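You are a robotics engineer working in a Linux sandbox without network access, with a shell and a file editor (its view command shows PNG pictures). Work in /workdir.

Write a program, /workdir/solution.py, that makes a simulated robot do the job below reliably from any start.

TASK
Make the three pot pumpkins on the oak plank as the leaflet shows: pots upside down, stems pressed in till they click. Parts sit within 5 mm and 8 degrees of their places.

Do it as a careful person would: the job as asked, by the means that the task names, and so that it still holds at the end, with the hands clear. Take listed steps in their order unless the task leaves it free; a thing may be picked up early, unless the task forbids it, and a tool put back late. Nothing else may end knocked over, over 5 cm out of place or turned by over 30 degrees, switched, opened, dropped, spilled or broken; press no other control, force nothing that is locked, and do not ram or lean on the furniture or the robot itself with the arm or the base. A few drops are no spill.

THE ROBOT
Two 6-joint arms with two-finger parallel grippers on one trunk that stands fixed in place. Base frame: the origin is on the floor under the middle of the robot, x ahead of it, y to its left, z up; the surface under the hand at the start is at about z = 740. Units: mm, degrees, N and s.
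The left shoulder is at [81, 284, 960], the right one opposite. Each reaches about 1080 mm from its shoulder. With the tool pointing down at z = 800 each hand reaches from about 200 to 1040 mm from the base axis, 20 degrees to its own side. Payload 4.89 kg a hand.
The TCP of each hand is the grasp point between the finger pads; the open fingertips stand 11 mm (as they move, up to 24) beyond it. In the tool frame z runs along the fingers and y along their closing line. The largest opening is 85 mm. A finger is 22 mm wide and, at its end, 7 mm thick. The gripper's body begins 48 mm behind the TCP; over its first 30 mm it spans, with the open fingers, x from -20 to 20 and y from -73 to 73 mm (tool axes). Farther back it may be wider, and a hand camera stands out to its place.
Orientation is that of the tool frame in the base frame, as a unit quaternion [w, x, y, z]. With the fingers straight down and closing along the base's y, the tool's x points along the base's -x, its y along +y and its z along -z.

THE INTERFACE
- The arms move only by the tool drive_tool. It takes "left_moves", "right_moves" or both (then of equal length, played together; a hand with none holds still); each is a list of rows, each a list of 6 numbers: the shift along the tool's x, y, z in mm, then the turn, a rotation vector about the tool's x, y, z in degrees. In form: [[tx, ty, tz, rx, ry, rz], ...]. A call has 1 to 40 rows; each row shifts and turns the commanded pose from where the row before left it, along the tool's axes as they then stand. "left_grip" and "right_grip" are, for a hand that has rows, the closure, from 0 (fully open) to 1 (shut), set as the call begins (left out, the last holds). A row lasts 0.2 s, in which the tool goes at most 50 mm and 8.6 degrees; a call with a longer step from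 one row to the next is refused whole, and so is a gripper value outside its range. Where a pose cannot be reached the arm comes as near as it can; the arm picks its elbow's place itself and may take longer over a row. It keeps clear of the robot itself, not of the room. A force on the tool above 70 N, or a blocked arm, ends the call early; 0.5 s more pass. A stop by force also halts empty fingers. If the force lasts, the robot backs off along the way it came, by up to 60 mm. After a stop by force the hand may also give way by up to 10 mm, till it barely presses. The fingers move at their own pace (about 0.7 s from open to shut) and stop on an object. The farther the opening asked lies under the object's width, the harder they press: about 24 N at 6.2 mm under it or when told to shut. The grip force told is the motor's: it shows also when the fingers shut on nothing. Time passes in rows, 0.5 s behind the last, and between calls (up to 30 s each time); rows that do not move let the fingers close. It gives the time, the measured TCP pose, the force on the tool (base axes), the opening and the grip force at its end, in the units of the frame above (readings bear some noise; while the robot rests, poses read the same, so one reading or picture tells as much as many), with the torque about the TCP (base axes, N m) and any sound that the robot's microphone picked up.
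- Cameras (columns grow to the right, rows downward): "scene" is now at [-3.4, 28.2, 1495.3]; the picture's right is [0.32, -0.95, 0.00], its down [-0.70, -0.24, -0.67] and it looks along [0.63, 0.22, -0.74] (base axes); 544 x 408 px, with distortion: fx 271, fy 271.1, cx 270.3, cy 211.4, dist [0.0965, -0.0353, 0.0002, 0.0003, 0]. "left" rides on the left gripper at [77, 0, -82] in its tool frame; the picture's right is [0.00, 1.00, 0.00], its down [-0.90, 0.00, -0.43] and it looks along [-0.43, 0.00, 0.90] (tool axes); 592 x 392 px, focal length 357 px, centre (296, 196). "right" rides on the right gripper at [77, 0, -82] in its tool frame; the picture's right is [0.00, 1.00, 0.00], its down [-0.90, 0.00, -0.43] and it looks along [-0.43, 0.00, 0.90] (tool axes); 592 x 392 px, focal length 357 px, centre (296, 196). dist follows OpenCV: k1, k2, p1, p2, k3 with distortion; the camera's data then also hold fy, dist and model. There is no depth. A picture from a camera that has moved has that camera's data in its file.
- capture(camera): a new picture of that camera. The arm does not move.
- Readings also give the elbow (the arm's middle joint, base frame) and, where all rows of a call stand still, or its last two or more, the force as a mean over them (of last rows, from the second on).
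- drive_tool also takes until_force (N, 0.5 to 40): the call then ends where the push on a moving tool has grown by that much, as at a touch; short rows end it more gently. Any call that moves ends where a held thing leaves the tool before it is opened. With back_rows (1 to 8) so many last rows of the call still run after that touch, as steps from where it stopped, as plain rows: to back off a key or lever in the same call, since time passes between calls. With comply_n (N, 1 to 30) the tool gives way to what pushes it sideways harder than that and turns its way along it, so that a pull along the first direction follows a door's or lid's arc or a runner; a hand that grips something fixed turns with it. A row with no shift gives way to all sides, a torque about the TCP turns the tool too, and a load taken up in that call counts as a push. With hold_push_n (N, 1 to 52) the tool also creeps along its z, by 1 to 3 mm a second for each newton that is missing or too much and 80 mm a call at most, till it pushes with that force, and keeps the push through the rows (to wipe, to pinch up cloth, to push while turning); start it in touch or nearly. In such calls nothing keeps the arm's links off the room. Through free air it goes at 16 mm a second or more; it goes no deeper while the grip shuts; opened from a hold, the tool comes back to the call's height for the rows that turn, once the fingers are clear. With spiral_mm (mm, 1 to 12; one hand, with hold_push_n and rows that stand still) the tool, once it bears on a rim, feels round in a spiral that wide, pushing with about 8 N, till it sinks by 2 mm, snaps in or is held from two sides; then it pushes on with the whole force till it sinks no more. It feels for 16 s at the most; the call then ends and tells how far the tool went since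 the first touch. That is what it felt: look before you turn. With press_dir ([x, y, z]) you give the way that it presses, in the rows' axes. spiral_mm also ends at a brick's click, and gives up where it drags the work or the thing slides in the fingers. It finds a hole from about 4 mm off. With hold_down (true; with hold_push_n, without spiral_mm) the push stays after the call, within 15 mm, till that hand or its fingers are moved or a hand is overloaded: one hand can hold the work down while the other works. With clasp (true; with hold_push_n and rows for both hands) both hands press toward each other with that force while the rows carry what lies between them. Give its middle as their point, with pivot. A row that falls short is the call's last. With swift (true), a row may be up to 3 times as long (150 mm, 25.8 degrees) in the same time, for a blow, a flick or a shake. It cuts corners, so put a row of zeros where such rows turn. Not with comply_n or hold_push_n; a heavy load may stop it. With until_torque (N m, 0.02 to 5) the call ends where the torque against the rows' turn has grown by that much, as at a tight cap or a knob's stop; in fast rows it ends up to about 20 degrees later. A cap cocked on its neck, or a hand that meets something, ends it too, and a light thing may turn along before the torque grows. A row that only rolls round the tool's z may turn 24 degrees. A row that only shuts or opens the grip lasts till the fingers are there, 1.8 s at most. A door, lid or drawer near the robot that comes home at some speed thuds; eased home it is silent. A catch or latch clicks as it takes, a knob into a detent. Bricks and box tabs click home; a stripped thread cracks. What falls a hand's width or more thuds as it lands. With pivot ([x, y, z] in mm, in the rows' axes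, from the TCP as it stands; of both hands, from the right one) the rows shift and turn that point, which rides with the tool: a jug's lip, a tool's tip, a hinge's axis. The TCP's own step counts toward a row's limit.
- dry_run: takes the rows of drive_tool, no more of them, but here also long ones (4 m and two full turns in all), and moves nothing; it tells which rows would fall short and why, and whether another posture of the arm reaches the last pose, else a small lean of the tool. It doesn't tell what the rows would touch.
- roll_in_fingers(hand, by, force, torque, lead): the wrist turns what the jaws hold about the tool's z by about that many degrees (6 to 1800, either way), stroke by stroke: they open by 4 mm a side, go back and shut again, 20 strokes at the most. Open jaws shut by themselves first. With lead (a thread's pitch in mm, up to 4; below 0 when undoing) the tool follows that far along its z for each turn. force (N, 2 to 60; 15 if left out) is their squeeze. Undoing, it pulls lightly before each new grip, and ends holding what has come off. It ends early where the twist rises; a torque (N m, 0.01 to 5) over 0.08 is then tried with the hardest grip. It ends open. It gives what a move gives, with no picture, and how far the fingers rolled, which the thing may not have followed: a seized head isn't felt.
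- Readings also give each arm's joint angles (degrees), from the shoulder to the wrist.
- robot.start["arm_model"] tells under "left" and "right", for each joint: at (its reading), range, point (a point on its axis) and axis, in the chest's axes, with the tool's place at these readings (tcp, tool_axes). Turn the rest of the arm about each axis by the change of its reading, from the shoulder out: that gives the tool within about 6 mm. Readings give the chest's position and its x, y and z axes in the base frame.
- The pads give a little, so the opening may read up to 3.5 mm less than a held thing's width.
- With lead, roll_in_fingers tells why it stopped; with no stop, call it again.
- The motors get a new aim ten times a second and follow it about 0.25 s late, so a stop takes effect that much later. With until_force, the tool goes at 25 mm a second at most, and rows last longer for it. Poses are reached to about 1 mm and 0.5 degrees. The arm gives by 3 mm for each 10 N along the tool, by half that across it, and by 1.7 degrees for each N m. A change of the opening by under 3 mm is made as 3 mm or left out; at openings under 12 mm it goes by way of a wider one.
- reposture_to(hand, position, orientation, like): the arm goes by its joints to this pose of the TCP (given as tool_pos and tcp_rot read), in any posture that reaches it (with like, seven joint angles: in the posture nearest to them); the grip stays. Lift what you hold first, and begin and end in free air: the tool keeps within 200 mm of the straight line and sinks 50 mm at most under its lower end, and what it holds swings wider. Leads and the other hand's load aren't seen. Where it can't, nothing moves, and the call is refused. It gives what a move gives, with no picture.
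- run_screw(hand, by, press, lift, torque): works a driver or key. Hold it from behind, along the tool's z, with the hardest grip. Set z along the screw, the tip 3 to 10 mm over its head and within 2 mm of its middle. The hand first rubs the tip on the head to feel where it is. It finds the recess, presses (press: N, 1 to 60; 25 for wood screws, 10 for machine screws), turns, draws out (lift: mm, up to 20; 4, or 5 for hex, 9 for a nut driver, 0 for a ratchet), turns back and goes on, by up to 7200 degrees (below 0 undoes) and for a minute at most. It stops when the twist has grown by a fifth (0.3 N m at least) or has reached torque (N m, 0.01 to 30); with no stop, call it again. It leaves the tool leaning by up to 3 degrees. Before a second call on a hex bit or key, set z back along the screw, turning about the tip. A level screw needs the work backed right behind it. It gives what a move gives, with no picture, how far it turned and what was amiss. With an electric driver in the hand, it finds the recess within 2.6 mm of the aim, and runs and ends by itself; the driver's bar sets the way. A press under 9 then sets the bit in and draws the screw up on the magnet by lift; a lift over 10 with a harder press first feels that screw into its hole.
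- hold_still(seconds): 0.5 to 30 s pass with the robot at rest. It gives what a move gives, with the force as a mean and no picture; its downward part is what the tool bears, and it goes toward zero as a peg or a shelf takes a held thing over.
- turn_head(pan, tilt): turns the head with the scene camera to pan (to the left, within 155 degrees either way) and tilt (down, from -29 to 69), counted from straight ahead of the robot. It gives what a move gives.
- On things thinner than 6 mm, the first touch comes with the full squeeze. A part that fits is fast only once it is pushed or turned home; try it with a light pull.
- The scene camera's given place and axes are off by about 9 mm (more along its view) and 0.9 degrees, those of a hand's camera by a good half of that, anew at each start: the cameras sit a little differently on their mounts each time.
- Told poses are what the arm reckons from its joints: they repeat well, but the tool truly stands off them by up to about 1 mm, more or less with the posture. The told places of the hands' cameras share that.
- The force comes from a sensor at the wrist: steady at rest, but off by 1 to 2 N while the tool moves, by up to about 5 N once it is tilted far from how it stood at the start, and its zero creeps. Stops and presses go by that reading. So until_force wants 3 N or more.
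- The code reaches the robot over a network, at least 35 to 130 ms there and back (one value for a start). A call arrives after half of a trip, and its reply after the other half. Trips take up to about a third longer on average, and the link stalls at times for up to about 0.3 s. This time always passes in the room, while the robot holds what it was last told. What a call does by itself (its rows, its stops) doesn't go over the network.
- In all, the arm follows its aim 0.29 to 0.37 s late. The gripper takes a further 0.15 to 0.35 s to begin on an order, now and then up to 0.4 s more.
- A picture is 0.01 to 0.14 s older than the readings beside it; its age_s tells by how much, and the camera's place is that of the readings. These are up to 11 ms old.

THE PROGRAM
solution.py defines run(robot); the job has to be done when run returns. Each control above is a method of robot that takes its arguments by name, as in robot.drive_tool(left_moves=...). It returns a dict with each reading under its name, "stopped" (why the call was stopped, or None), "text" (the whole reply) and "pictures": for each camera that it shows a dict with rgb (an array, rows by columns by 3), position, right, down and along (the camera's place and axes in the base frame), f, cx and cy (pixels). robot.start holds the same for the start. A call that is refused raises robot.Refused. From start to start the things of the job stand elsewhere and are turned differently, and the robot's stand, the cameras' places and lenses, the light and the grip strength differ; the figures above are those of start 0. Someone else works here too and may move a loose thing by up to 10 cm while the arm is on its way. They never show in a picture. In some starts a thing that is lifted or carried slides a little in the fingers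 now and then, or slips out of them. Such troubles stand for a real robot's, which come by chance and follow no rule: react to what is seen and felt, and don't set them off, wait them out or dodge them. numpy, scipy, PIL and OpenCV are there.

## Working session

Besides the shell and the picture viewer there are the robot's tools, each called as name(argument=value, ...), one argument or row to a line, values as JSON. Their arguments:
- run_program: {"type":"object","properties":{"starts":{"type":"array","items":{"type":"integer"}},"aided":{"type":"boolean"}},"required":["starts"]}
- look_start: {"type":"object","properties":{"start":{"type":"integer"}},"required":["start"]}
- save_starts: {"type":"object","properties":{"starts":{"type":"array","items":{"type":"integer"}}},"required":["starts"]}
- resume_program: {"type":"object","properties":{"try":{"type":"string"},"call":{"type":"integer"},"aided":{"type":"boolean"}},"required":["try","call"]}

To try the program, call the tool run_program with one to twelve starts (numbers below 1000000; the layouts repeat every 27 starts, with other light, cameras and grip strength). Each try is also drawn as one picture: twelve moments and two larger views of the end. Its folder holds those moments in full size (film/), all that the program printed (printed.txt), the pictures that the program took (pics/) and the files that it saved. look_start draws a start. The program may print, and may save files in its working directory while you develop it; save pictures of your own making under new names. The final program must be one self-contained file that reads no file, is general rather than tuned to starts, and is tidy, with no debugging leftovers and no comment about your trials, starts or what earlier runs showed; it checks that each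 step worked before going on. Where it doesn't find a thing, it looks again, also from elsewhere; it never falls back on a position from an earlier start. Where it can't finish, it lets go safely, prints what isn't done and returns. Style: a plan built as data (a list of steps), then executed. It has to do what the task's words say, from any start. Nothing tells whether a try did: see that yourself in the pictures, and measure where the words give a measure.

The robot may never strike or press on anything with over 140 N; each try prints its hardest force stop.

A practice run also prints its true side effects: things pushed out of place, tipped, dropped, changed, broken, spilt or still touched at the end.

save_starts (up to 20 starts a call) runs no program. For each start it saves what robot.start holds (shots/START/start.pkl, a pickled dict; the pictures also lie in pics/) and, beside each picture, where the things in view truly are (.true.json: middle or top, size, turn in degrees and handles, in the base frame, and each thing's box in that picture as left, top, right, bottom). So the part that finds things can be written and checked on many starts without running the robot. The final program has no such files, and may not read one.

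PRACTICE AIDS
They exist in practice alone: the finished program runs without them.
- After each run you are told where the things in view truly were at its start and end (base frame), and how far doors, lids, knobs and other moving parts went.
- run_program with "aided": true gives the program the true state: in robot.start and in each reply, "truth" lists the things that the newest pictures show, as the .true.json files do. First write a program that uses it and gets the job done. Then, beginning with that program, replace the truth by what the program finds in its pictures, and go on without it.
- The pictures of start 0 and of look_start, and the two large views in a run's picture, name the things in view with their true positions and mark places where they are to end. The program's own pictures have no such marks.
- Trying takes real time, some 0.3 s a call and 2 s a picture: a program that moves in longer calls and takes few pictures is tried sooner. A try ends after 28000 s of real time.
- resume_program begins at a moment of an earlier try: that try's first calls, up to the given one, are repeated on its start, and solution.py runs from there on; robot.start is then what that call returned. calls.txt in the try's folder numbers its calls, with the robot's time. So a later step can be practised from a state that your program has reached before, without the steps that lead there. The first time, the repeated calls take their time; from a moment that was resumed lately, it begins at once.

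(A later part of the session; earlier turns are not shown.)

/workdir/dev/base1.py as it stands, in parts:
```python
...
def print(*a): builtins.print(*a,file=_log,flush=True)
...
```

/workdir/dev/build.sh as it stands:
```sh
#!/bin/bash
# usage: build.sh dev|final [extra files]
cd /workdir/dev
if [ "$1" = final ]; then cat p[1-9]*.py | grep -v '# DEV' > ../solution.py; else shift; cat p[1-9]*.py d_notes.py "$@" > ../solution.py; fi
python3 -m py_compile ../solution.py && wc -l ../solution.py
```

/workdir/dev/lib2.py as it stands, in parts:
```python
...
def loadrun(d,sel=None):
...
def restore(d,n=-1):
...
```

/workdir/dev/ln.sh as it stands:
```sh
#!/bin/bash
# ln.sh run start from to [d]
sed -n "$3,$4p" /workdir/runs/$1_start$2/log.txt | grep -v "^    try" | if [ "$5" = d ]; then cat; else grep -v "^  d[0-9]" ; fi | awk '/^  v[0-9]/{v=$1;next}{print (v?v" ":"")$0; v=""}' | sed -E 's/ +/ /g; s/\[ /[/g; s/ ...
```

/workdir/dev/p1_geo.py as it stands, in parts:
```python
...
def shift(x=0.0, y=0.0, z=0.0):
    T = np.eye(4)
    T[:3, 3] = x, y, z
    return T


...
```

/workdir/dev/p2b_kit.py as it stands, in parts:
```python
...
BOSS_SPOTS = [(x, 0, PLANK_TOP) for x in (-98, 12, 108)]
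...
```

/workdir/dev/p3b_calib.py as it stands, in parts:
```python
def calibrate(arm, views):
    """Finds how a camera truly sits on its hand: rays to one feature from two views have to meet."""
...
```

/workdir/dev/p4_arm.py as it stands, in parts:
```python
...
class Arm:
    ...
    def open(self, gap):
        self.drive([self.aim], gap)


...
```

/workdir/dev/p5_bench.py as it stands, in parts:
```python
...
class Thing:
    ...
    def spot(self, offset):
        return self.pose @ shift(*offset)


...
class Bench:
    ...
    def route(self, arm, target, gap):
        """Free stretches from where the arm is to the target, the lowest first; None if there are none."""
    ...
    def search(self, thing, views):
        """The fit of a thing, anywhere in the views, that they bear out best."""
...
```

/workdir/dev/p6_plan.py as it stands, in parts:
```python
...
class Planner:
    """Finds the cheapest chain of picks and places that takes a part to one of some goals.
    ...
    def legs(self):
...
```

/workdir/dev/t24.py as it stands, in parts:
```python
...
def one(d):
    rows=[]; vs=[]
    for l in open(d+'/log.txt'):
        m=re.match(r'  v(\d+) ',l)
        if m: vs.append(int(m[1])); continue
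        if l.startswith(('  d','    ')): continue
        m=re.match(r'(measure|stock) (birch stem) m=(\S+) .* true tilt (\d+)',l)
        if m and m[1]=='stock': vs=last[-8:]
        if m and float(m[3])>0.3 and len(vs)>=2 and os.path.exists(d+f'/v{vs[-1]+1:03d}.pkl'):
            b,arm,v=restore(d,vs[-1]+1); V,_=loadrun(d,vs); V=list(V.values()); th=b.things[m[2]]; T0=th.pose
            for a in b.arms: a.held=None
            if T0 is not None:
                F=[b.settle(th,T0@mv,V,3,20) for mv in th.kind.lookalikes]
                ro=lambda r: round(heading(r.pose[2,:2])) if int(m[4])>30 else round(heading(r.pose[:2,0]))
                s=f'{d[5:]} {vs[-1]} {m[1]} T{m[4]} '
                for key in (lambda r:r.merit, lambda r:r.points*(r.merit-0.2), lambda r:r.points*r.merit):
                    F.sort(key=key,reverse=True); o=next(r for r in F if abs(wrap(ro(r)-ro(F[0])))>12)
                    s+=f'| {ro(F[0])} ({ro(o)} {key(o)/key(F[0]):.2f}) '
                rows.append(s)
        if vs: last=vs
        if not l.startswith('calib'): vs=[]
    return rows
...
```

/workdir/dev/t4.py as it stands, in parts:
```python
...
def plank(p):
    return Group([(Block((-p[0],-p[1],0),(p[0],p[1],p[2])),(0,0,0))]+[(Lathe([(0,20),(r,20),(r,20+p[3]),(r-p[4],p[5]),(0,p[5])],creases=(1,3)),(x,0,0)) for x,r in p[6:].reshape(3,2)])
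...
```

```bash
cd /workdir; dev/ln.sh 016 60 1 400 | grep -E "birch|lowered|pressed|mishap|postponed" | cut -c1-150
```

```text
STEP Step(picture=5, action=press_home, part=birch stem, boss=0, turn=0) call 0
v7 measure birch stem e=0.60 n=599 at [753. -181.7 749.4] tilt 94 yaw -56 ERR [-0. 0.3 -0.6] T 95 yaw -56.0
plan birch stem 4 [(0, R, 815, 2.3, 0.4, 19), (21, R, 815, 2.2, 5.9, 75), (21, L, 0, 0.1, 7.4, 0), (325, L, 0, 0.0, 7.4, 0)]
postponed: there is too little room round the birch stem
postponed: there is too little room round the cork stem
lowered knob stem 0.2 [0. 0. 0.]
pressed knob stem True [-5.4 3.5 19.1] 1.3
STEP Step(picture=5, action=press_home, part=birch stem, boss=0, turn=0) call 66
v32 measure birch stem e=0.63 n=600 at [753.1 -181.8 749.4] tilt 94 yaw -56 ERR [0.1 0.2 -0.6] T 95 yaw -56.0
plan birch stem 21 [(0, R, 815, 3.6, 0.2, 19), (21, R, 815, 2.2, 5.9, 75), (21, L, 0, 0.1, 7.4, 0), (325, L, 0, 0.0, 7.4, 0)]
v33 confirm birch stem e=0.57 n=149 at [753.1 -181.7 749.8] tilt 95 yaw -56 ERR [0.1 0.3 -0.2] T 95 yaw -56.0
v34 hold birch stem e=0.56 n=98 at [752.4 -181. 778.7] tilt 95 yaw -60 ERR [0.4 1. -1.3] T 94 yaw -60.0 change [0. 1.4 0.9 -0.2 0.9 4.4]
plan birch stem 19 [(0, R, 1152, 0.0, -0.2, 21), (21, R, 1152, 2.4, 3.5, 74), (21, L, 0, 0.1, 7.4, 0), (325, L, 0, 0.0, 7.4, 0)]
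v35 hold birch stem e=0.57 n=98 at [564.5 -290.8 812.2] tilt 0 yaw -149 ERR [0.5 1.2 -0.8] T 0 yaw -148.0 change [-0.4 0.2 0.4 0.2 -0.1 -0.1]
lowered birch stem 0.1 [0. 0. 0.]
v39 measure birch stem e=0.51 n=463 at [564.4 -290.8 782.7] tilt 0 yaw -149 ERR [-0.6 0.2 -0.3] T 0 yaw -149.0
sits? birch stem [472.3 -223.1 -79.8] 0.0 58.5
plan birch stem 2 [(0, L, 0, 0.1, 7.4, 0), (325, L, 0, 0.0, 7.4, 0)]
v40 confirm birch stem e=0.47 n=134 at [564.1 -292.3 783.] tilt 0 yaw -149 ERR [-0.9 -1.3 -0.] T 0 yaw -149.0
v41 hold birch stem e=0.62 n=106 at [564.4 -293.2 813.5] tilt 3 yaw -148 ERR [-0.6 -1.2 0.5] T 2 yaw -149.0 change [-0.7 1.8 -0.3 2.2 1.4 -0.7]
plan birch stem 2 [(0, L, 1152, 0.0, 5.3, 3), (325, L, 1152, 0.0, 5.3, 3)]
v42 hold birch stem e=0.64 n=97 at [794.4 178.3 892.4] tilt 0 yaw -90 ERR [0.4 -0.7 1.4] T 1 yaw -91.0 change [0.8 -0.9 -0.8 0.2 -0.1 -0.2]
lowered birch stem 2.2 [0. 0. 0.]
pressed birch stem True [-3.3 1.5 16.4] 1.4
v46 measure birch stem e=0.62 n=468 at [793.3 178.4 863.7] tilt 0 yaw -91 ERR [0.3 -0.6 0.7] T 0 yaw -92.0
sits? birch stem [0.6 -0.2 1.4] 0.0 0.8
lowered cork stem 1.0 [0. 0. 0.]
pressed cork stem True [4. 2.8 17.] 1.5
```

```bash
cd /workdir; dev/build.sh dev; df -h /workdir | tail -1
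```

```text
1687 ../solution.py
/dev/vda        252G  4.7G   77G   6% /
```

run_program(
  starts=[63,64,65,66,67,68,69,70,71,72,73,74],
  aided=true,
)

```text
start 63: the program ran to its end; ended at 1220 s after 473 calls; force stops 0; side effects: none; picture: runs/017_start63/film.png
truly, at the start (base frame, mm): oak display plank middle [848.0, 180.0, 752.0], turned -90.0 degrees; large pumpkin pot middle [661.0, 517.0, 790.0], turned -89.0 degrees; burlap collar middle [621.0, 96.0, 761.0], turned -89.0 degrees; green maple leaf middle [717.0, 98.0, 766.0], turned -89.0 degrees; middle pumpkin pot middle [663.0, 407.0, 784.0], turned -89.0 degrees; burlap collar middle [623.0, 6.0, 761.0], turned -89.0 degrees; yellow maple leaf middle [719.0, 8.0, 766.0], turned -89.0 degrees; little pumpkin pot middle [664.0, 310.0, 778.0], turned -89.0 degrees; burlap collar middle [624.0, -84.0, 761.0], turned -89.0 degrees; red maple leaf middle [721.0, -82.0, 766.0], turned -89.0 degrees; birch twig stem middle [765.0, -243.0, 749.0], turned 51.0 degrees; cork stem middle [705.0, -266.0, 751.0], turned 50.0 degrees; green knob stem middle [575.0, -239.0, 752.0], turned -164.0 degrees; pumpkin parts board middle [666.0, 182.0, 755.0], turned -89.0 degrees; cabinet handle middle [855.0, 475.0, 758.0], turned -78.0 degrees; pot pumpkin leaflet middle [1002.0, 195.0, 860.0], turned -90.0 degrees
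truly, at the end (base frame, mm): oak display plank middle [848.0, 180.0, 752.0], turned -90.0 degrees; large pumpkin pot middle [848.0, 278.0, 799.0], turned -91.0 degrees; burlap collar middle [848.0, 279.0, 844.0], turned 89.0 degrees; green maple leaf middle [835.0, 286.0, 851.0], turned 60.0 degrees; middle pumpkin pot middle [849.0, 168.0, 793.0], turned -74.0 degrees; burlap collar middle [850.0, 168.0, 832.0], turned 90.0 degrees; yellow maple leaf middle [835.0, 162.0, 839.0], turned 110.0 degrees; little pumpkin pot middle [848.0, 71.0, 787.0], turned -61.0 degrees; burlap collar middle [848.0, 71.0, 820.0], turned -91.0 degrees; red maple leaf middle [833.0, 74.0, 827.0], turned 75.0 degrees; birch twig stem middle [848.0, 277.0, 863.0], turned -90.0 degrees; cork stem middle [849.0, 168.0, 848.0], turned 78.0 degrees; green knob stem middle [848.0, 71.0, 834.0], turned 155.0 degrees
truly, parts that move: glue gun switch slides from 0 (shut) to 12 (open) mm: 0 at the start, 0 to 0 on the way, 0 at the end; glue gun trigger turns from 0 (shut) to 18 (open) degrees: -0 at the start, -0 to -0 on the way, -0 at the end
The three pumpkins are made.

start 64: the program ran to its end; ended at 1359 s after 531 calls; force stops 0; side effects: none; picture: runs/017_start64/film.png
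truly, at the start (base frame, mm): oak display plank middle [898.0, 230.0, 752.0], turned -90.0 degrees; large pumpkin pot middle [711.0, 572.0, 790.0], turned -89.0 degrees; burlap collar middle [672.0, 152.0, 761.0], turned -89.0 degrees; green maple leaf middle [768.0, 153.0, 766.0], turned -89.0 degrees; middle pumpkin pot middle [713.0, 462.0, 784.0], turned -89.0 degrees; burlap collar middle [673.0, 62.0, 761.0], turned -89.0 degrees; yellow maple leaf middle [770.0, 63.0, 766.0], turned -89.0 degrees; little pumpkin pot middle [715.0, 365.0, 778.0], turned -89.0 degrees; burlap collar middle [675.0, -28.0, 761.0], turned -89.0 degrees; red maple leaf middle [772.0, -27.0, 766.0], turned -89.0 degrees; birch twig stem middle [682.0, -179.0, 749.0], turned -46.0 degrees; cork stem middle [625.0, -197.0, 751.0], turned 131.0 degrees; green knob stem middle [796.0, -234.0, 752.0], turned -19.0 degrees; pumpkin parts board middle [717.0, 237.0, 755.0], turned -89.0 degrees; cabinet handle middle [905.0, 525.0, 758.0], turned -78.0 degrees
truly, at the end (base frame, mm): oak display plank middle [898.0, 230.0, 752.0], turned -90.0 degrees; large pumpkin pot middle [899.0, 328.0, 799.0], turned -170.0 degrees; burlap collar middle [899.0, 328.0, 844.0], turned 91.0 degrees; green maple leaf middle [887.0, 336.0, 851.0], turned 61.0 degrees; middle pumpkin pot middle [899.0, 217.0, 793.0], turned -111.0 degrees; burlap collar middle [899.0, 217.0, 832.0], turned -90.0 degrees; yellow maple leaf middle [884.0, 212.0, 839.0], turned 111.0 degrees; little pumpkin pot middle [898.0, 123.0, 787.0], turned -56.0 degrees; burlap collar middle [899.0, 124.0, 820.0], turned 90.0 degrees; red maple leaf middle [885.0, 129.0, 827.0], turned 76.0 degrees; birch twig stem middle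 [899.0, 327.0, 863.0], turned -90.0 degrees; cork stem middle [899.0, 217.0, 848.0], turned 60.0 degrees; green knob stem middle [898.0, 123.0, 834.0], turned 148.0 degrees
The three pumpkins are made.

start 65: the program ran to its end; ended at 1377 s after 539 calls; force stops 0; side effects: none; picture: runs/017_start65/film.png
truly, at the start (base frame, mm): oak display plank middle [898.0, 130.0, 752.0], turned -90.0 degrees; large pumpkin pot middle [725.0, 465.0, 790.0], turned -90.0 degrees; burlap collar middle [678.0, 45.0, 761.0], turned -90.0 degrees; green maple leaf middle [774.0, 45.0, 766.0], turned -90.0 degrees; middle pumpkin pot middle [725.0, 355.0, 784.0], turned -90.0 degrees; burlap collar middle [678.0, -45.0, 761.0], turned -90.0 degrees; yellow maple leaf middle [774.0, -45.0, 766.0], turned -90.0 degrees; little pumpkin pot middle [725.0, 258.0, 778.0], turned -90.0 degrees; burlap collar middle [678.0, -135.0, 761.0], turned -90.0 degrees; red maple leaf middle [774.0, -135.0, 766.0], turned -90.0 degrees; birch twig stem middle [589.0, -38.0, 749.0], turned -108.0 degrees; cork stem middle [609.0, -191.0, 751.0], turned -155.0 degrees; green knob stem middle [873.0, -93.0, 752.0], turned 17.0 degrees; pumpkin parts board middle [725.0, 130.0, 755.0], turned -90.0 degrees; burlap square middle [918.0, -153.0, 741.0], its own corners [[856.0, -104.0, 740.0], [871.0, -212.0, 740.0], [980.0, -201.0, 741.0], [964.0, -93.0, 741.0]], 100% lying open
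truly, at the end (base frame, mm): oak display plank middle [898.0, 130.0, 752.0], turned -90.0 degrees; large pumpkin pot middle [897.0, 226.0, 799.0], turned -168.0 degrees; burlap collar middle [897.0, 226.0, 844.0], turned -90.0 degrees; green maple leaf middle [884.0, 234.0, 851.0], turned 60.0 degrees; middle pumpkin pot middle [898.0, 116.0, 793.0], turned 113.0 degrees; burlap collar middle [898.0, 117.0, 832.0], turned -90.0 degrees; yellow maple leaf middle [883.0, 111.0, 839.0], turned 110.0 degrees; little pumpkin pot middle [900.0, 22.0, 787.0], turned -28.0 degrees; burlap collar middle [899.0, 22.0, 820.0], turned -90.0 degrees; red maple leaf middle [886.0, 26.0, 827.0], turned 75.0 degrees; birch twig stem middle [897.0, 225.0, 863.0], turned -90.0 degrees; cork stem middle [898.0, 116.0, 848.0], turned 117.0 degrees; green knob stem middle [900.0, 22.0, 834.0], turned -109.0 degrees
truly, parts that move: glue gun trigger turns from 0 (shut) to 18 (open) degrees: -0 at the start, -0 to -0 on the way, -0 at the end
The three pumpkins are made.

start 66: the program ran to its end; ended at 1319 s after 510 calls; force stops 0; side effects: none; picture: runs/017_start66/film.png
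truly, at the start (base frame, mm): oak display plank middle [898.0, 180.0, 752.0], turned -90.0 degrees; large pumpkin pot middle [733.0, 562.0, 790.0], turned -91.0 degrees; burlap collar middle [679.0, 143.0, 761.0], turned -91.0 degrees; green maple leaf middle [775.0, 141.0, 766.0], turned -91.0 degrees; middle pumpkin pot middle [731.0, 452.0, 784.0], turned -91.0 degrees; burlap collar middle [677.0, 53.0, 761.0], turned -91.0 degrees; yellow maple leaf middle [773.0, 51.0, 766.0], turned -91.0 degrees; little pumpkin pot middle [729.0, 355.0, 778.0], turned -91.0 degrees; burlap collar middle [675.0, -37.0, 761.0], turned -91.0 degrees; red maple leaf middle [772.0, -39.0, 766.0], turned -91.0 degrees; birch twig stem middle [756.0, -207.0, 749.0], turned -107.0 degrees; cork stem middle [812.0, -199.0, 751.0], turned -65.0 degrees; green knob stem middle [703.0, -184.0, 755.0], turned -10.0 degrees; pumpkin parts board middle [727.0, 227.0, 755.0], turned -91.0 degrees; cabinet handle middle [905.0, 475.0, 758.0], turned -78.0 degrees; pot pumpkin leaflet middle [1052.0, 195.0, 860.0], turned -90.0 degrees
truly, at the end (base frame, mm): oak display plank middle [898.0, 180.0, 752.0], turned -90.0 degrees; large pumpkin pot middle [898.0, 278.0, 799.0], turned -137.0 degrees; burlap collar middle [899.0, 278.0, 844.0], turned -90.0 degrees; green maple leaf middle [886.0, 284.0, 851.0], turned 61.0 degrees; middle pumpkin pot middle [898.0, 168.0, 793.0], turned -32.0 degrees; burlap collar middle [898.0, 168.0, 832.0], turned -91.0 degrees; yellow maple leaf middle [883.0, 163.0, 839.0], turned 110.0 degrees; little pumpkin pot middle [898.0, 75.0, 787.0], turned -54.0 degrees; burlap collar middle [898.0, 76.0, 820.0], turned 89.0 degrees; red maple leaf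 middle [882.0, 79.0, 827.0], turned 79.0 degrees; birch twig stem middle [898.0, 277.0, 863.0], turned -90.0 degrees; cork stem middle [898.0, 168.0, 848.0], turned 161.0 degrees; green knob stem middle [898.0, 75.0, 834.0], turned 155.0 degrees
truly, parts that move: glue gun switch slides from 0 (shut) to 12 (open) mm: 0 at the start, 0 to 0 on the way, 0 at the end; glue gun trigger turns from 0 (shut) to 18 (open) degrees: -0 at the start, -0 to -0 on the way, -0 at the end
The three pumpkins are made.

start 67: the program crashed; ended at 876 s after 312 calls; force stops 0; side effects: none; picture: runs/017_start67/film.png
truly, at the start (base frame, mm): oak display plank middle [941.0, 241.0, 752.0], turned -91.0 degrees; large pumpkin pot middle [773.0, 595.0, 790.0], turned -92.0 degrees; burlap collar middle [715.0, 176.0, 761.0], turned -92.0 degrees; green maple leaf middle [812.0, 173.0, 766.0], turned -92.0 degrees; middle pumpkin pot middle [771.0, 485.0, 784.0], turned -92.0 degrees; burlap collar middle [713.0, 86.0, 761.0], turned -92.0 degrees; yellow maple leaf middle [809.0, 83.0, 766.0], turned -92.0 degrees; little pumpkin pot middle [768.0, 388.0, 778.0], turned -92.0 degrees; burlap collar middle [711.0, -4.0, 761.0], turned -92.0 degrees; red maple leaf middle [807.0, -6.0, 766.0], turned -92.0 degrees; birch twig stem middle [689.0, -169.0, 749.0], turned 77.0 degrees; cork stem middle [889.0, -144.0, 751.0], turned -25.0 degrees; green knob stem middle [871.0, -105.0, 755.0], turned -81.0 degrees; pumpkin parts board middle [765.0, 260.0, 755.0], turned -92.0 degrees; cabinet handle middle [955.0, 525.0, 758.0], turned -78.0 degrees
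truly, at the end (base frame, mm): oak display plank middle [941.0, 241.0, 752.0], turned -91.0 degrees; large pumpkin pot middle [943.0, 337.0, 799.0], turned -75.0 degrees; burlap collar middle [944.0, 337.0, 844.0], turned 89.0 degrees; green maple leaf middle [812.0, 173.0, 766.0], turned -92.0 degrees; middle pumpkin pot middle [942.0, 227.0, 793.0], turned -101.0 degrees; burlap collar middle [713.0, 86.0, 761.0], turned -92.0 degrees; yellow maple leaf middle [809.0, 83.0, 766.0], turned -92.0 degrees; little pumpkin pot middle [936.0, 131.0, 787.0], turned -89.0 degrees; burlap collar middle [711.0, -4.0, 761.0], turned -92.0 degrees; red maple leaf middle [807.0, -6.0, 766.0], turned -92.0 degrees; birch twig stem middle [689.0, -169.0, 749.0], turned 77.0 degrees; cork stem middle [889.0, -144.0, 751.0], turned -25.0 degrees; green knob stem middle [871.0, -105.0, 755.0], turned -81.0 degrees; burlap square middle [967.0, -52.0, 741.0], its own corners [[905.0, -2.0, 740.0], [920.0, -111.0, 740.0], [1028.0, -100.0, 741.0], [1014.0, 8.0, 741.0]], 100% lying open; pumpkin parts board middle [765.0, 260.0, 755.0], turned -92.0 degrees; pot pumpkin leaflet middle [1102.0, 245.0, 860.0], turned -90.0 degrees
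truly, parts that move: glue gun trigger turns from 0 (shut) to 18 (open) degrees: -0 at the start, -0 to -0 on the way, -0 at the end; glue gun switch slides from 0 (shut) to 12 (open) mm: 0 at the start, 0 to 0 on the way, 0 at the end
Traceback (most recent call last):
  File "solution.py", line 1648, in run
    builder.build()
    ~~~~~~~~~~~~~^^
  File "solution.py", line 1626, in build
    self.carry_out(step, least_room)
    ~~~~~~~~~~~~~~^^^^^^^^^^^^^^^^^^
  File "solution.py", line 1594, in carry_out
    self.prepare(step)
    ~~~~~~~~~~~~^^^^^^
  File "solution.py", line 1586, in prepare
    if not self.sits(other, 2.8, 5.5):
           ~~~~~~~~~^^^^^^^^^^^^^^^^^
  File "solution.py", line 1576, in sits
    off = inv(self.goal(step)) @ thing.pose
              ~~~~~~~~~^^^^^^
  File "solution.py", line 1567, in goal
    T = self.bench.plank.spot(BOSS_SPOTS[step.boss]) @ shift(z=sum(KINDS[other.part].top for other in beneath(step)))
        ~~~~~~~~~~~~~~~~~~~~~^^^^^^^^^^^^^^^^^^^^^^^
  File "solution.py", line 937, in spot
    return self.pose @ shift(*offset)
           ~~~~~~~~~~^~~~~~~~~~~~~~~~
ValueError: matmul: Input operand 0 does not have enough dimensions (has 0, gufunc core with signature (n?,k),(k,m?)->(n?,m?) requires 1)

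start 68: the program ran to its end; ended at 1446 s after 588 calls; force stops 0; side effects: none; picture: runs/017_start68/film.png
truly, at the start (base frame, mm): oak display plank middle [948.0, 130.0, 752.0], turned -90.0 degrees; large pumpkin pot middle [763.0, 500.0, 790.0], turned -88.0 degrees; burlap collar middle [729.0, 78.0, 761.0], turned -88.0 degrees; green maple leaf middle [825.0, 81.0, 766.0], turned -88.0 degrees; middle pumpkin pot middle [766.0, 390.0, 784.0], turned -88.0 degrees; burlap collar middle [731.0, -12.0, 761.0], turned -88.0 degrees; yellow maple leaf middle [828.0, -9.0, 766.0], turned -88.0 degrees; little pumpkin pot middle [769.0, 293.0, 778.0], turned -88.0 degrees; burlap collar middle [734.0, -102.0, 761.0], turned -88.0 degrees; red maple leaf middle [830.0, -99.0, 766.0], turned -88.0 degrees; birch twig stem middle [876.0, -292.0, 749.0], turned -120.0 degrees; cork stem middle [889.0, -151.0, 751.0], turned 11.0 degrees; green knob stem middle [645.0, -218.0, 752.0], turned -176.0 degrees; pumpkin parts board middle [773.0, 165.0, 755.0], turned -88.0 degrees
truly, at the end (base frame, mm): oak display plank middle [948.0, 130.0, 752.0], turned -90.0 degrees; large pumpkin pot middle [948.0, 228.0, 799.0], turned 39.0 degrees; burlap collar middle [948.0, 227.0, 844.0], turned 59.0 degrees; green maple leaf middle [936.0, 236.0, 851.0], turned 60.0 degrees; middle pumpkin pot middle [949.0, 117.0, 793.0], turned 44.0 degrees; burlap collar middle [950.0, 117.0, 832.0], turned -90.0 degrees; yellow maple leaf middle [937.0, 112.0, 839.0], turned 111.0 degrees; little pumpkin pot middle [948.0, 21.0, 787.0], turned 10.0 degrees; burlap collar middle [948.0, 20.0, 820.0], turned -91.0 degrees; red maple leaf middle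 [934.0, 25.0, 827.0], turned 75.0 degrees; birch twig stem middle [948.0, 227.0, 863.0], turned -91.0 degrees; cork stem middle [949.0, 117.0, 848.0], turned 93.0 degrees; green knob stem middle [948.0, 21.0, 834.0], turned 112.0 degrees
truly, parts that move: glue gun trigger turns from 0 (shut) to 18 (open) degrees: -0 at the start, -0 to -0 on the way, -0 at the end
The three pumpkins are made.

start 69: the program ran to its end; ended at 1035 s after 412 calls; force stops 0; side effects: none; picture: runs/017_start69/film.png
truly, at the start (base frame, mm): oak display plank middle [998.0, 130.0, 752.0], turned -90.0 degrees; large pumpkin pot middle [827.0, 484.0, 790.0], turned -90.0 degrees; burlap collar middle [780.0, 64.0, 761.0], turned -90.0 degrees; green maple leaf middle [877.0, 64.0, 766.0], turned -90.0 degrees; middle pumpkin pot middle [827.0, 374.0, 784.0], turned -90.0 degrees; burlap collar middle [780.0, -26.0, 761.0], turned -90.0 degrees; yellow maple leaf middle [877.0, -26.0, 766.0], turned -90.0 degrees; little pumpkin pot middle [827.0, 277.0, 778.0], turned -90.0 degrees; burlap collar middle [781.0, -116.0, 761.0], turned -90.0 degrees; red maple leaf middle [877.0, -116.0, 766.0], turned -90.0 degrees; birch twig stem middle [878.0, -298.0, 749.0], turned 17.0 degrees; cork stem middle [700.0, -70.0, 751.0], turned 146.0 degrees; green knob stem middle [743.0, -291.0, 752.0], turned 4.0 degrees
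truly, at the end (base frame, mm): oak display plank middle [998.0, 130.0, 752.0], turned -90.0 degrees; large pumpkin pot middle [998.0, 229.0, 799.0], turned -109.0 degrees; burlap collar middle [998.0, 229.0, 844.0], turned -94.0 degrees; green maple leaf middle [985.0, 235.0, 851.0], turned 60.0 degrees; middle pumpkin pot middle [1000.0, 118.0, 793.0], turned -17.0 degrees; burlap collar middle [1000.0, 118.0, 832.0], turned -91.0 degrees; yellow maple leaf middle [986.0, 113.0, 839.0], turned 110.0 degrees; little pumpkin pot middle [998.0, 21.0, 787.0], turned -60.0 degrees; burlap collar middle [998.0, 21.0, 820.0], turned -90.0 degrees; red maple leaf middle [854.0, -100.0, 762.0], turned 5.0 degrees; birch twig stem middle [878.0, -298.0, 749.0], turned 17.0 degrees; cork stem middle [700.0, -70.0, 751.0], turned 146.0 degrees; green knob stem middle [743.0, -291.0, 752.0], turned 4.0 degrees
truly, parts that move: glue gun trigger turns from 0 (shut) to 18 (open) degrees: -0 at the start, -0 to -0 on the way, -0 at the end
Stopped: no grasp takes the red leaf to its place.
Not done: red leaf, birch stem, cork stem, knob stem.

start 70: the program ran to its end; ended at 501 s after 171 calls; force stops 0; side effects: none; picture: runs/017_start70/film.png
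truly, at the start (base frame, mm): oak display plank middle [798.0, 80.0, 752.0], turned -90.0 degrees; large pumpkin pot middle [627.0, 434.0, 790.0], turned -92.0 degrees; burlap collar middle [568.0, 16.0, 761.0], turned -92.0 degrees; green maple leaf middle [664.0, 13.0, 766.0], turned -92.0 degrees; middle pumpkin pot middle [623.0, 325.0, 784.0], turned -92.0 degrees; burlap collar middle [565.0, -74.0, 761.0], turned -92.0 degrees; yellow maple leaf middle [662.0, -77.0, 766.0], turned -92.0 degrees; little pumpkin pot middle [621.0, 228.0, 778.0], turned -92.0 degrees; burlap collar middle [563.0, -164.0, 761.0], turned -92.0 degrees; red maple leaf middle [659.0, -167.0, 766.0], turned -92.0 degrees; birch twig stem middle [680.0, -315.0, 749.0], turned 104.0 degrees; cork stem middle [612.0, -358.0, 751.0], turned -132.0 degrees; green knob stem middle [630.0, -282.0, 761.0], turned 22.0 degrees; pumpkin parts board middle [617.0, 100.0, 755.0], turned -92.0 degrees; burlap square middle [817.0, -202.0, 741.0], its own corners [[755.0, -152.0, 740.0], [770.0, -261.0, 740.0], [878.0, -250.0, 741.0], [864.0, -142.0, 741.0]], 100% lying open; cabinet handle middle [805.0, 375.0, 758.0], turned -78.0 degrees
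truly, at the end (base frame, mm): oak display plank middle [798.0, 80.0, 752.0], turned -90.0 degrees; large pumpkin pot middle [799.0, 177.0, 799.0], turned -91.0 degrees; burlap collar middle [568.0, 16.0, 761.0], turned -92.0 degrees; green maple leaf middle [664.0, 13.0, 766.0], turned -92.0 degrees; middle pumpkin pot middle [798.0, 67.0, 793.0], turned -75.0 degrees; burlap collar middle [565.0, -74.0, 761.0], turned -92.0 degrees; yellow maple leaf middle [662.0, -77.0, 766.0], turned -92.0 degrees; little pumpkin pot middle [735.0, 104.0, 781.0], turned 102.0 degrees; burlap collar middle [563.0, -164.0, 761.0], turned -92.0 degrees; red maple leaf middle [659.0, -167.0, 766.0], turned -92.0 degrees; birch twig stem middle [680.0, -315.0, 749.0], turned 104.0 degrees; cork stem middle [612.0, -358.0, 751.0], turned -132.0 degrees; green knob stem middle [630.0, -282.0, 761.0], turned 23.0 degrees
truly, parts that move: glue gun switch slides from 0 (shut) to 12 (open) mm: 0 at the start, 0 to 0 on the way, 0 at the end; glue gun trigger turns from 0 (shut) to 18 (open) degrees: -0 at the start, -0 to -0 on the way, -0 at the end
Stopped: no grasp takes the little pot to its place.
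Not done: little pot, first collar, second collar, third collar, green leaf, yellow leaf, red leaf, birch stem, cork stem, knob stem.

start 71: the program ran to its end; ended at 1253 s after 477 calls; force stops 0; side effects: none; picture: runs/017_start71/film.png
truly, at the start (base frame, mm): oak display plank middle [790.0, 85.0, 752.0], turned -88.0 degrees; large pumpkin pot middle [610.0, 399.0, 790.0], turned -89.0 degrees; burlap collar middle [569.0, -22.0, 761.0], turned -89.0 degrees; green maple leaf middle [666.0, -20.0, 766.0], turned -89.0 degrees; middle pumpkin pot middle [612.0, 289.0, 784.0], turned -89.0 degrees; burlap collar middle [570.0, -112.0, 761.0], turned -89.0 degrees; yellow maple leaf middle [667.0, -110.0, 766.0], turned -89.0 degrees; little pumpkin pot middle [613.0, 192.0, 778.0], turned -89.0 degrees; burlap collar middle [572.0, -202.0, 761.0], turned -89.0 degrees; red maple leaf middle [668.0, -200.0, 766.0], turned -89.0 degrees; birch twig stem middle [573.0, -357.0, 749.0], turned -107.0 degrees; cork stem middle [748.0, -252.0, 751.0], turned 35.0 degrees; green knob stem middle [666.0, -347.0, 755.0], turned -171.0 degrees; pumpkin parts board middle [615.0, 64.0, 755.0], turned -89.0 degrees; cabinet handle middle [805.0, 375.0, 758.0], turned -78.0 degrees; pot pumpkin leaflet middle [952.0, 95.0, 860.0], turned -90.0 degrees
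truly, at the end (base frame, mm): oak display plank middle [790.0, 85.0, 752.0], turned -88.0 degrees; large pumpkin pot middle [788.0, 183.0, 799.0], turned -160.0 degrees; burlap collar middle [789.0, 182.0, 844.0], turned 90.0 degrees; green maple leaf middle [773.0, 190.0, 851.0], turned 63.0 degrees; middle pumpkin pot middle [790.0, 73.0, 793.0], turned -88.0 degrees; burlap collar middle [791.0, 74.0, 832.0], turned 89.0 degrees; yellow maple leaf middle [775.0, 68.0, 839.0], turned 113.0 degrees; little pumpkin pot middle [795.0, -23.0, 787.0], turned -104.0 degrees; burlap collar middle [794.0, -23.0, 820.0], turned -88.0 degrees; red maple leaf middle [782.0, -20.0, 827.0], turned 77.0 degrees; birch twig stem middle [788.0, 182.0, 863.0], turned -89.0 degrees; cork stem middle [790.0, 73.0, 848.0], turned -168.0 degrees; green knob stem middle [795.0, -23.0, 834.0], turned 162.0 degrees
truly, parts that move: glue gun trigger turns from 0 (shut) to 18 (open) degrees: -0 at the start, -0 to -0 on the way, -0 at the end
The three pumpkins are made.

start 72: the program did not end by itself; ended at 408 s after 150 calls; force stops 0; side effects: pumpkin pot little is still touched; picture: runs/017_start72/film.png
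truly, at the start (base frame, mm): oak display plank middle [948.0, 180.0, 752.0], turned -90.0 degrees; large pumpkin pot middle [765.0, 498.0, 790.0], turned -89.0 degrees; burlap collar middle [721.0, 77.0, 761.0], turned -89.0 degrees; green maple leaf middle [818.0, 78.0, 766.0], turned -89.0 degrees; middle pumpkin pot middle [766.0, 388.0, 784.0], turned -89.0 degrees; burlap collar middle [722.0, -13.0, 761.0], turned -89.0 degrees; yellow maple leaf middle [819.0, -12.0, 766.0], turned -89.0 degrees; little pumpkin pot middle [766.0, 291.0, 778.0], turned -89.0 degrees; burlap collar middle [723.0, -103.0, 761.0], turned -89.0 degrees; red maple leaf middle [820.0, -102.0, 766.0], turned -89.0 degrees; birch twig stem middle [651.0, -206.0, 749.0], turned -161.0 degrees; cork stem middle [899.0, -58.0, 751.0], turned -42.0 degrees; green knob stem middle [834.0, -287.0, 752.0], turned 101.0 degrees; pumpkin parts board middle [768.0, 163.0, 755.0], turned -89.0 degrees; burlap square middle [968.0, -102.0, 741.0], its own corners [[905.0, -52.0, 740.0], [920.0, -161.0, 740.0], [1028.0, -151.0, 741.0], [1014.0, -42.0, 741.0]], 100% lying open
truly, at the end (base frame, mm): oak display plank middle [948.0, 180.0, 752.0], turned -90.0 degrees; large pumpkin pot middle [948.0, 278.0, 799.0], turned -132.0 degrees; burlap collar middle [721.0, 77.0, 761.0], turned -89.0 degrees; green maple leaf middle [818.0, 78.0, 766.0], turned -89.0 degrees; middle pumpkin pot middle [947.0, 168.0, 793.0], turned -85.0 degrees; burlap collar middle [722.0, -13.0, 761.0], turned -89.0 degrees; yellow maple leaf middle [819.0, -12.0, 766.0], turned -89.0 degrees; little pumpkin pot middle [731.0, 270.0, 806.0], turned -2.0 degrees; burlap collar middle [723.0, -103.0, 761.0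], turned -89.0 degrees; red maple leaf middle [819.0, -102.0, 766.0], turned -89.0 degrees; birch twig stem middle [651.0, -206.0, 749.0], turned -161.0 degrees; cork stem middle [899.0, -58.0, 751.0], turned -42.0 degrees; green knob stem middle [834.0, -287.0, 752.0], turned 101.0 degrees; pumpkin parts board middle [768.0, 163.0, 755.0], turned -89.0 degrees; cabinet handle middle [955.0, 475.0, 758.0], turned -78.0 degrees; cabinet knob middle [1065.0, 440.0, 756.0], turned -90.0 degrees

start 73: the program ran to its end; ended at 1300 s after 519 calls; force stops 0; side effects: none; picture: runs/017_start73/film.png
truly, at the start (base frame, mm): oak display plank middle [948.0, 180.0, 752.0], turned -90.0 degrees; large pumpkin pot middle [767.0, 521.0, 790.0], turned -89.0 degrees; burlap collar middle [728.0, 101.0, 761.0], turned -89.0 degrees; green maple leaf middle [824.0, 102.0, 766.0], turned -89.0 degrees; middle pumpkin pot middle [769.0, 411.0, 784.0], turned -89.0 degrees; burlap collar middle [729.0, 11.0, 761.0], turned -89.0 degrees; yellow maple leaf middle [826.0, 12.0, 766.0], turned -89.0 degrees; little pumpkin pot middle [771.0, 314.0, 778.0], turned -89.0 degrees; burlap collar middle [731.0, -79.0, 761.0], turned -89.0 degrees; red maple leaf middle [827.0, -78.0, 766.0], turned -89.0 degrees; birch twig stem middle [655.0, 83.0, 749.0], turned -14.0 degrees; cork stem middle [645.0, -19.0, 751.0], turned -128.0 degrees; green knob stem middle [695.0, -236.0, 752.0], turned -27.0 degrees; pumpkin parts board middle [773.0, 186.0, 755.0], turned -89.0 degrees
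truly, at the end (base frame, mm): oak display plank middle [948.0, 180.0, 752.0], turned -90.0 degrees; large pumpkin pot middle [948.0, 278.0, 799.0], turned -172.0 degrees; burlap collar middle [948.0, 279.0, 844.0], turned -90.0 degrees; green maple leaf middle [935.0, 286.0, 851.0], turned 60.0 degrees; middle pumpkin pot middle [946.0, 169.0, 793.0], turned 175.0 degrees; yellow maple leaf middle [931.0, 164.0, 839.0], turned 108.0 degrees; little pumpkin pot middle [948.0, 72.0, 787.0], turned -152.0 degrees; burlap collar middle [948.0, 72.0, 820.0], turned -94.0 degrees; red maple leaf middle [934.0, 76.0, 827.0], turned 75.0 degrees; birch twig stem middle [948.0, 277.0, 863.0], turned -90.0 degrees; cork stem middle [946.0, 169.0, 848.0], turned -43.0 degrees; green knob stem middle [948.0, 72.0, 834.0], turned 81.0 degrees
truly, parts that move: glue gun trigger turns from 0 (shut) to 18 (open) degrees: -0 at the start, -0 to -0 on the way, -0 at the end
The three pumpkins are made.

start 74: the program ran to its end; ended at 1319 s after 512 calls; force stops 0; side effects: none; picture: runs/017_start74/film.png
truly, at the start (base frame, mm): oak display plank middle [848.0, 230.0, 752.0], turned -90.0 degrees; large pumpkin pot middle [675.0, 565.0, 790.0], turned -90.0 degrees; burlap collar middle [628.0, 145.0, 761.0], turned -90.0 degrees; green maple leaf middle [724.0, 145.0, 766.0], turned -90.0 degrees; middle pumpkin pot middle [675.0, 455.0, 784.0], turned -90.0 degrees; burlap collar middle [628.0, 55.0, 761.0], turned -90.0 degrees; yellow maple leaf middle [724.0, 55.0, 766.0], turned -90.0 degrees; little pumpkin pot middle [675.0, 358.0, 778.0], turned -90.0 degrees; burlap collar middle [628.0, -35.0, 761.0], turned -90.0 degrees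; red maple leaf middle [724.0, -35.0, 766.0], turned -90.0 degrees; birch twig stem middle [563.0, -51.0, 749.0], turned 11.0 degrees; cork stem middle [806.0, -126.0, 751.0], turned 160.0 degrees; green knob stem middle [567.0, -105.0, 752.0], turned 154.0 degrees; pumpkin parts board middle [675.0, 230.0, 755.0], turned -90.0 degrees; cabinet handle middle [855.0, 525.0, 758.0], turned -78.0 degrees
truly, at the end (base frame, mm): oak display plank middle [848.0, 230.0, 752.0], turned -90.0 degrees; large pumpkin pot middle [848.0, 326.0, 799.0], turned -170.0 degrees; burlap collar middle [849.0, 326.0, 844.0], turned -90.0 degrees; green maple leaf middle [836.0, 333.0, 851.0], turned 60.0 degrees; middle pumpkin pot middle [847.0, 218.0, 793.0], turned -101.0 degrees; burlap collar middle [847.0, 218.0, 832.0], turned -90.0 degrees; yellow maple leaf middle [833.0, 212.0, 839.0], turned 110.0 degrees; little pumpkin pot middle [849.0, 122.0, 787.0], turned -57.0 degrees; burlap collar middle [849.0, 122.0, 820.0], turned -91.0 degrees; red maple leaf middle [834.0, 124.0, 827.0], turned 75.0 degrees; birch twig stem middle [848.0, 325.0, 863.0], turned -89.0 degrees; cork stem middle [847.0, 218.0, 848.0], turned 58.0 degrees; green knob stem middle [849.0, 122.0, 834.0], turned -162.0 degrees
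truly, parts that move: glue gun trigger turns from 0 (shut) to 18 (open) degrees: -0 at the start, -0 to -0 on the way, -0 at the end
The three pumpkins are made.
```

```bash
cd /workdir; grep -nE "mishap|postponed" runs/017_start*/log.txt | sed -E 's/runs.017_start//; s/\/log.txt//' | cut -c1-120; echo; tail -12 runs/017_start72/log.txt | cut -c1-200; tail -3 runs/017_start72/calls.txt | cut -c1-200; cat runs/017_start72/printed.txt | tail; ls -la runs/017_start72 | tail -5
```

```text
63:144:mishap: the large pot stayed behind as the hand rose
65:245:mishap in hand: the middle pot met something on its way down
65:256:mishap in hand: the middle pot met something on its way down
66:109:mishap: the large pot is not where it was
67:209:mishap in hand: the plank is not where it was
67:596:postponed: the plank was not found
68:144:mishap: the large pot stayed behind as the hand rose
68:775:postponed: there is too little room round the cork stem
69:274:mishap in hand: the little pot slipped out of the fingers
69:275:mishap: the little pot slipped out of the fingers
69:664:postponed: no grasp takes the red leaf to its place
69:677:postponed: no grasp takes the red leaf to its place
69:690:postponed: no grasp takes the red leaf to its place
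70:271:mishap in hand: the little pot slipped out of the fingers
70:272:mishap: the little pot slipped out of the fingers
70:292:postponed: no grasp takes the little pot to its place
70:299:postponed: no grasp takes the little pot to its place
70:306:postponed: no grasp takes the little pot to its place
71:110:mishap: the large pot is not where it was

sits? little pot [-170.1 -214.9   24.3] 102.4 0
plan little pot 7 [(0, 'L', 26, 1.8, 5.4, 62), (591, 'L', 26, 1.3, 8.0, 40)]
  d143 t=397.4 l n=12 to [728.1 337.9 800.3] err [-0.6  0.5 -0.2] F [0.4, 0.7, -0.1] gap 85.1 0.0 {'_grip': 0.0}  
  v49 call 144 real 1130
confirm little pot m=0.55 e=0.73 n=253 at [730.8 269.7 775.9] tilt 102 yaw -2 ERR [-1.2 -0.3 -0.1] true tilt 102 yaw -2.0
  d145 t=399.2 l n=1 to [728.4 335.1 800.4] err [ 0.5 -0.9 -0.2] F [0.1, 1.0, -0.1] gap 70.4 0.0 {'_grip': 0.17}  
  d146 t=400.1 l n=1 to [728.4 335.1 800.4] err [ 0.5 -0.9 -0.2] F [0.4, 1.4, -0.2] gap 70.4 0.0 {'_grip': 0.17}  
  d147 t=403.7 l n=14 to [730.4 288.4 775.4] err [ 0.4 -0.7 -0.5] F [0.1, 1.4, -0.3] gap 70.4 0.0 {'force': 6}  
  d148 t=405.8 l n=1 to [730.4 288.4 775.4] err [ 0.1 -0.6 -0.4] F [0.7, 1.3, -0.2] gap 50.8 36.8 {'_grip': 1.0}  
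  d149 t=407.7 l n=6 to [730.4 288.4 805.4] err [-0.  -0.7  0. ] F [0.3, 0.9, -1.1] gap 50.8 36.2 {}  
  v50 call 150 real 1150
hold little pot m=0.54 e=0.72 n=215 at [730.6 270.1 806.3] tilt 103 yaw -2 ERR [-0.4  0.1  0.3] true tilt 102 yaw -2.0 change [-0.7 -0.1 -0.1 -0.1  1.7  0.2]
148 405.8 s drive_tool
149 407.7 s drive_tool
150 407.8 s capture
-rw-r--r--  1 agent agent  701817 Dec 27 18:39 v046.pkl
-rw-r--r--  1 agent agent  701816 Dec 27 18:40 v047.pkl
-rw-r--r--  1 agent agent  701816 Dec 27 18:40 v048.pkl
-rw-r--r--  1 agent agent  701809 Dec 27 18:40 v049.pkl
-rw-r--r--  1 agent agent  701810 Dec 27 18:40 v050.pkl
```

```bash
cd /workdir; free -m; dmesg 2>/dev/null | tail -5 | cut -c1-200; cat > dev/t25.py <<'E'
exec(open('dev/lib2.py').read())
import resource,time,tracemalloc
def note(*a): pass
rss=lambda: resource.getrusage(resource.RUSAGE_SELF).ru_maxrss//1024
print('base',rss())
b,arm,v=restore('runs/017_start72',50); print(rss())
def tm(name,f):
    tracemalloc.start(); t=time.time(); r=f(); print(name,round(time.time()-t,1),'s peak MB',tracemalloc.get_traced_memory()[1]>>20,'rss',rss()); tracemalloc.stop(); return r
th=arm.held; goals=[(b.plank.spot(BOSS_SPOTS[2]),0)]
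p=tm('planner',lambda:Planner(b,th,goals)); legs=tm('legs',p.legs); print(p.tools.shape)
tm('route',lambda:b.route(arm,shift(z=30)@legs[0].place,50))
arm.held=None; th=b.things['birch stem']; goals=[(b.plank.spot(BOSS_SPOTS[0])@shift(z=92),0)]
p=tm('planner birch',lambda:Planner(b,th,goals)); legs=tm('legs',p.legs); print(p.tools.shape)
V,arms=loadrun('runs/017_start72',range(2,10)); V=list(V.values())
def note_fit(*a): pass
tm('calib',lambda:calibrate(arms['left'],V))
tm('search',lambda:b.search(th,V))
tm('search',lambda:b.search(b.board,V[:2]))
E
OMP_NUM_THREADS=1 python3 dev/t25.py
```

```text
               total        used        free      shared  buff/cache   available
Mem:            3984         370        2966          13         882        3614
Swap:              0           0           0
base 112
131
planner 6.2 s peak MB 288 rss 419
legs 0.2 s peak MB 2 rss 419
(592, 51, 24, 4, 4)
route 3.0 s peak MB 11 rss 419
planner birch 5.0 s peak MB 203 rss 440
legs 0.6 s peak MB 18 rss 440
(262, 1152, 1, 4, 4)
calib 11.5 s peak MB 21 rss 461
search 67.7 s peak MB 28 rss 461
search 1.4 s peak MB 27 rss 461
```

```bash
cd /workdir; echo --67; dev/ln.sh 017 67 195 250; echo --69; dev/ln.sh 017 69 632 665 d; echo --70; dev/ln.sh 017 70 258 293
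```

```text
--67
v37 confirm middle pot e=0.74 n=172 at [737.7 591.6 779.3] tilt 105 yaw -176 ERR [-1.3 1.6 -1.7] T 105 yaw -174.0
v38 hold middle pot e=0.75 n=111 at [738. 592.1 808.9] tilt 105 yaw -175 ERR [-0. 2.1 -2.1] T 105 yaw -174.0 change [-0.4 0. 0.6 0. 1. -0.1]
plan middle pot 2 [(0, L, 50, 0.0, 8.5, 54), (332, L, 50, 2.3, 8.9, 51)]
v39 hold middle pot e=0.68 n=112 at [939. 227.5 821.1] tilt 0 yaw -107 ERR [-0. 1.5 -1.9] T 1 yaw -110.0 change [0.4 0.1 -0.2 -0. 0.2 0.]
confirm plank e=0.30 n=55 at [937.4 239.7 751.3] tilt 0 yaw -92 ERR [-3.6 -1.3 -0.7] T 0 yaw -91.0
mishap in hand: the plank is not where it was
plan middle pot 2 [(0, L, 50, 0.0, 8.0, 54), (1, L, 50, 1.2, 7.8, 54)]
v40 hold middle pot e=0.33 n=115 at [736.6 592.1 812.9] tilt 105 yaw -174 ERR [-0.4 0.1 -3.1] T 103 yaw -174.0 change [3.6 -0.6 1.2 0. -0. -0.]
hold wide middle pot e=0.72 n=118 at [736.7 593.5 813.9] tilt 103 yaw -175 ERR [-0.3 1.5 -2.1] T 103 yaw -174.0 change [5.6 -0.6 1.5 0.1 -1.2 -0.2]
plan middle pot 2 [(0, L, 50, 0.0, 4.5, 55), (1, L, 50, 1.2, 4.4, 55)]
v41 hold middle pot e=0.72 n=117 at [738.2 589.1 809.5] tilt 105 yaw -174 ERR [-0.8 2.1 -1.5] T 104 yaw -173.0 change [0.2 -0. -0.5 0. 0. -0.]
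confirm board e=0.64 n=31 at [765.3 259.7 754.7] tilt 0 yaw -91 ERR [0.3 -0.3 -0.3] T 0 yaw -92.0
lowered middle pot 0.3 [0. 0. 0.]
v43 measure plank e=0.58 n=418 at [939. 239.2 751.5] tilt 0 yaw -92 ERR [-2. -1.8 -0.5] T 0 yaw -91.0
v45 measure middle pot e=0.67 n=348 at [740.6 586.2 779.3] tilt 105 yaw -176 ERR [-1.4 -1.8 -1.7] T 105 yaw -172.0
sits? middle pot [-387.3 -206.7 31.2] 104.6 0
plan middle pot 8 [(0, L, 32, 1.2, 8.7, 55), (337, L, 32, 2.2, 8.9, 50)]
v46 confirm middle pot e=0.73 n=172 at [740.6 589.3 778.6] tilt 105 yaw -176 ERR [-1.4 1.3 -2.4] T 105 yaw -172.0
v47 hold middle pot e=0.75 n=108 at [740.7 589.3 808.7] tilt 105 yaw -175 ERR [-0.3 1.3 -2.3] T 105 yaw -172.0 change [0.2 -0.2 0.1 0.1 0.6 -0.3]
plan middle pot 2 [(0, L, 50, 0.0, 8.5, 54), (337, L, 50, 2.3, 8.5, 51)]
v48 hold middle pot e=0.67 n=110 at [938.8 228.1 821.4] tilt 0 yaw -92 ERR [-0.2 1.1 -1.6] T 1 yaw -101.0 change [0.5 0.5 0.3 0. 0.3 -0.]
--69
v128 d386 r n=17 to [859.1 -102.2 857.] err [-0.5 0.1 0.1] F [-0.6, -1.3, 0.9] gap 85.2 0.1 g0.0 
v129 measure red leaf e=0.28 n=306 at [857.1 -101.5 752.6] tilt 0 yaw 5 ERR [3.1 -1.5 -9.4] T 35 yaw 5.0
search near red leaf e=0.27 n=319 at [855.6 -103.3 750.6] tilt 0 yaw -2 ERR [1.6 -3.3 -11.4] T 35 yaw 5.0
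 d388 r n=25 to [823.5 -40.4 980.6] err [-0.2 -0.2 -0.] F [0.6, -1.8, 1.0] gap 85.2 0.1 g0.0 
v130 d390 r n=17 to [823.5 -159.5 980.6] err [0.4 -0.3 -0.] F [0.3, -1.2, 1.2] gap 85.2 0.0 g0.0 
v131 search red leaf e=0.58 n=245 at [856.1 -102.1 758.3] tilt 20 yaw 2 ERR [2.1 -2.1 -3.7] T 35 yaw 5.0
 d392 r n=17 to [854.8 -99.9 862.2] err [-0.6 0.8 0.4] F [0.0, -1.9, 1.0] gap 85.2 0.1 g0.0 
v132 d394 r n=17 to [854.8 -104.4 862.2] err [-0.2 0.4 -0.3] F [-0.8, -1.1, 1.0] gap 85.2 0.1 g0.0 
v133 measure red leaf e=0.76 n=266 at [854.9 -100.4 760.3] tilt 35 yaw 5 ERR [0.9 -0.4 -1.7] T 35 yaw 5.0
sits? red leaf [-166.8 103. -57.6] 34.5 70.1
postponed: no grasp takes the red leaf to its place
STEP Step(picture=4, action=set_down, part=red leaf, boss=2, turn=165) call 395
--70
plan little pot 6 [(0, L, 26, 1.6, 5.5, 63), (591, L, 26, 1.3, 8.3, 40)]
v50 confirm little pot e=0.73 n=250 at [591.2 298.8 775.7] tilt 103 yaw -1 ERR [0.2 0.8 -0.3] T 103 yaw -2.0
v51 hold little pot e=0.69 n=229 at [590.3 299.2 806.7] tilt 104 yaw -1 ERR [0.3 1.2 0.7] T 103 yaw -2.0 change [0.9 0.1 0.4 -0. 1.1 0.1]
plan little pot 4 [(0, L, 50, 0.0, 4.4, 62), (591, L, 50, 1.4, 8.6, 41)]
mishap in hand: the little pot slipped out of the fingers
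mishap: the little pot slipped out of the fingers
v53 search little pot e=0.77 n=449 at [736. 104. 782.8] tilt 89 yaw -21 ERR [1. -0. 1.8] T 89 yaw 102.0
v55 measure little pot e=0.76 n=445 at [736.2 104. 782.7] tilt 89 yaw -20 ERR [1.2 0. 1.7] T 89 yaw 102.0
sits? little pot [-126.4 -89.3 23.6] 89.5 0
postponed: no grasp takes the little pot to its place
STEP Step(picture=2, action=set_down, part=little pot, boss=2, turn=0) call 162
```

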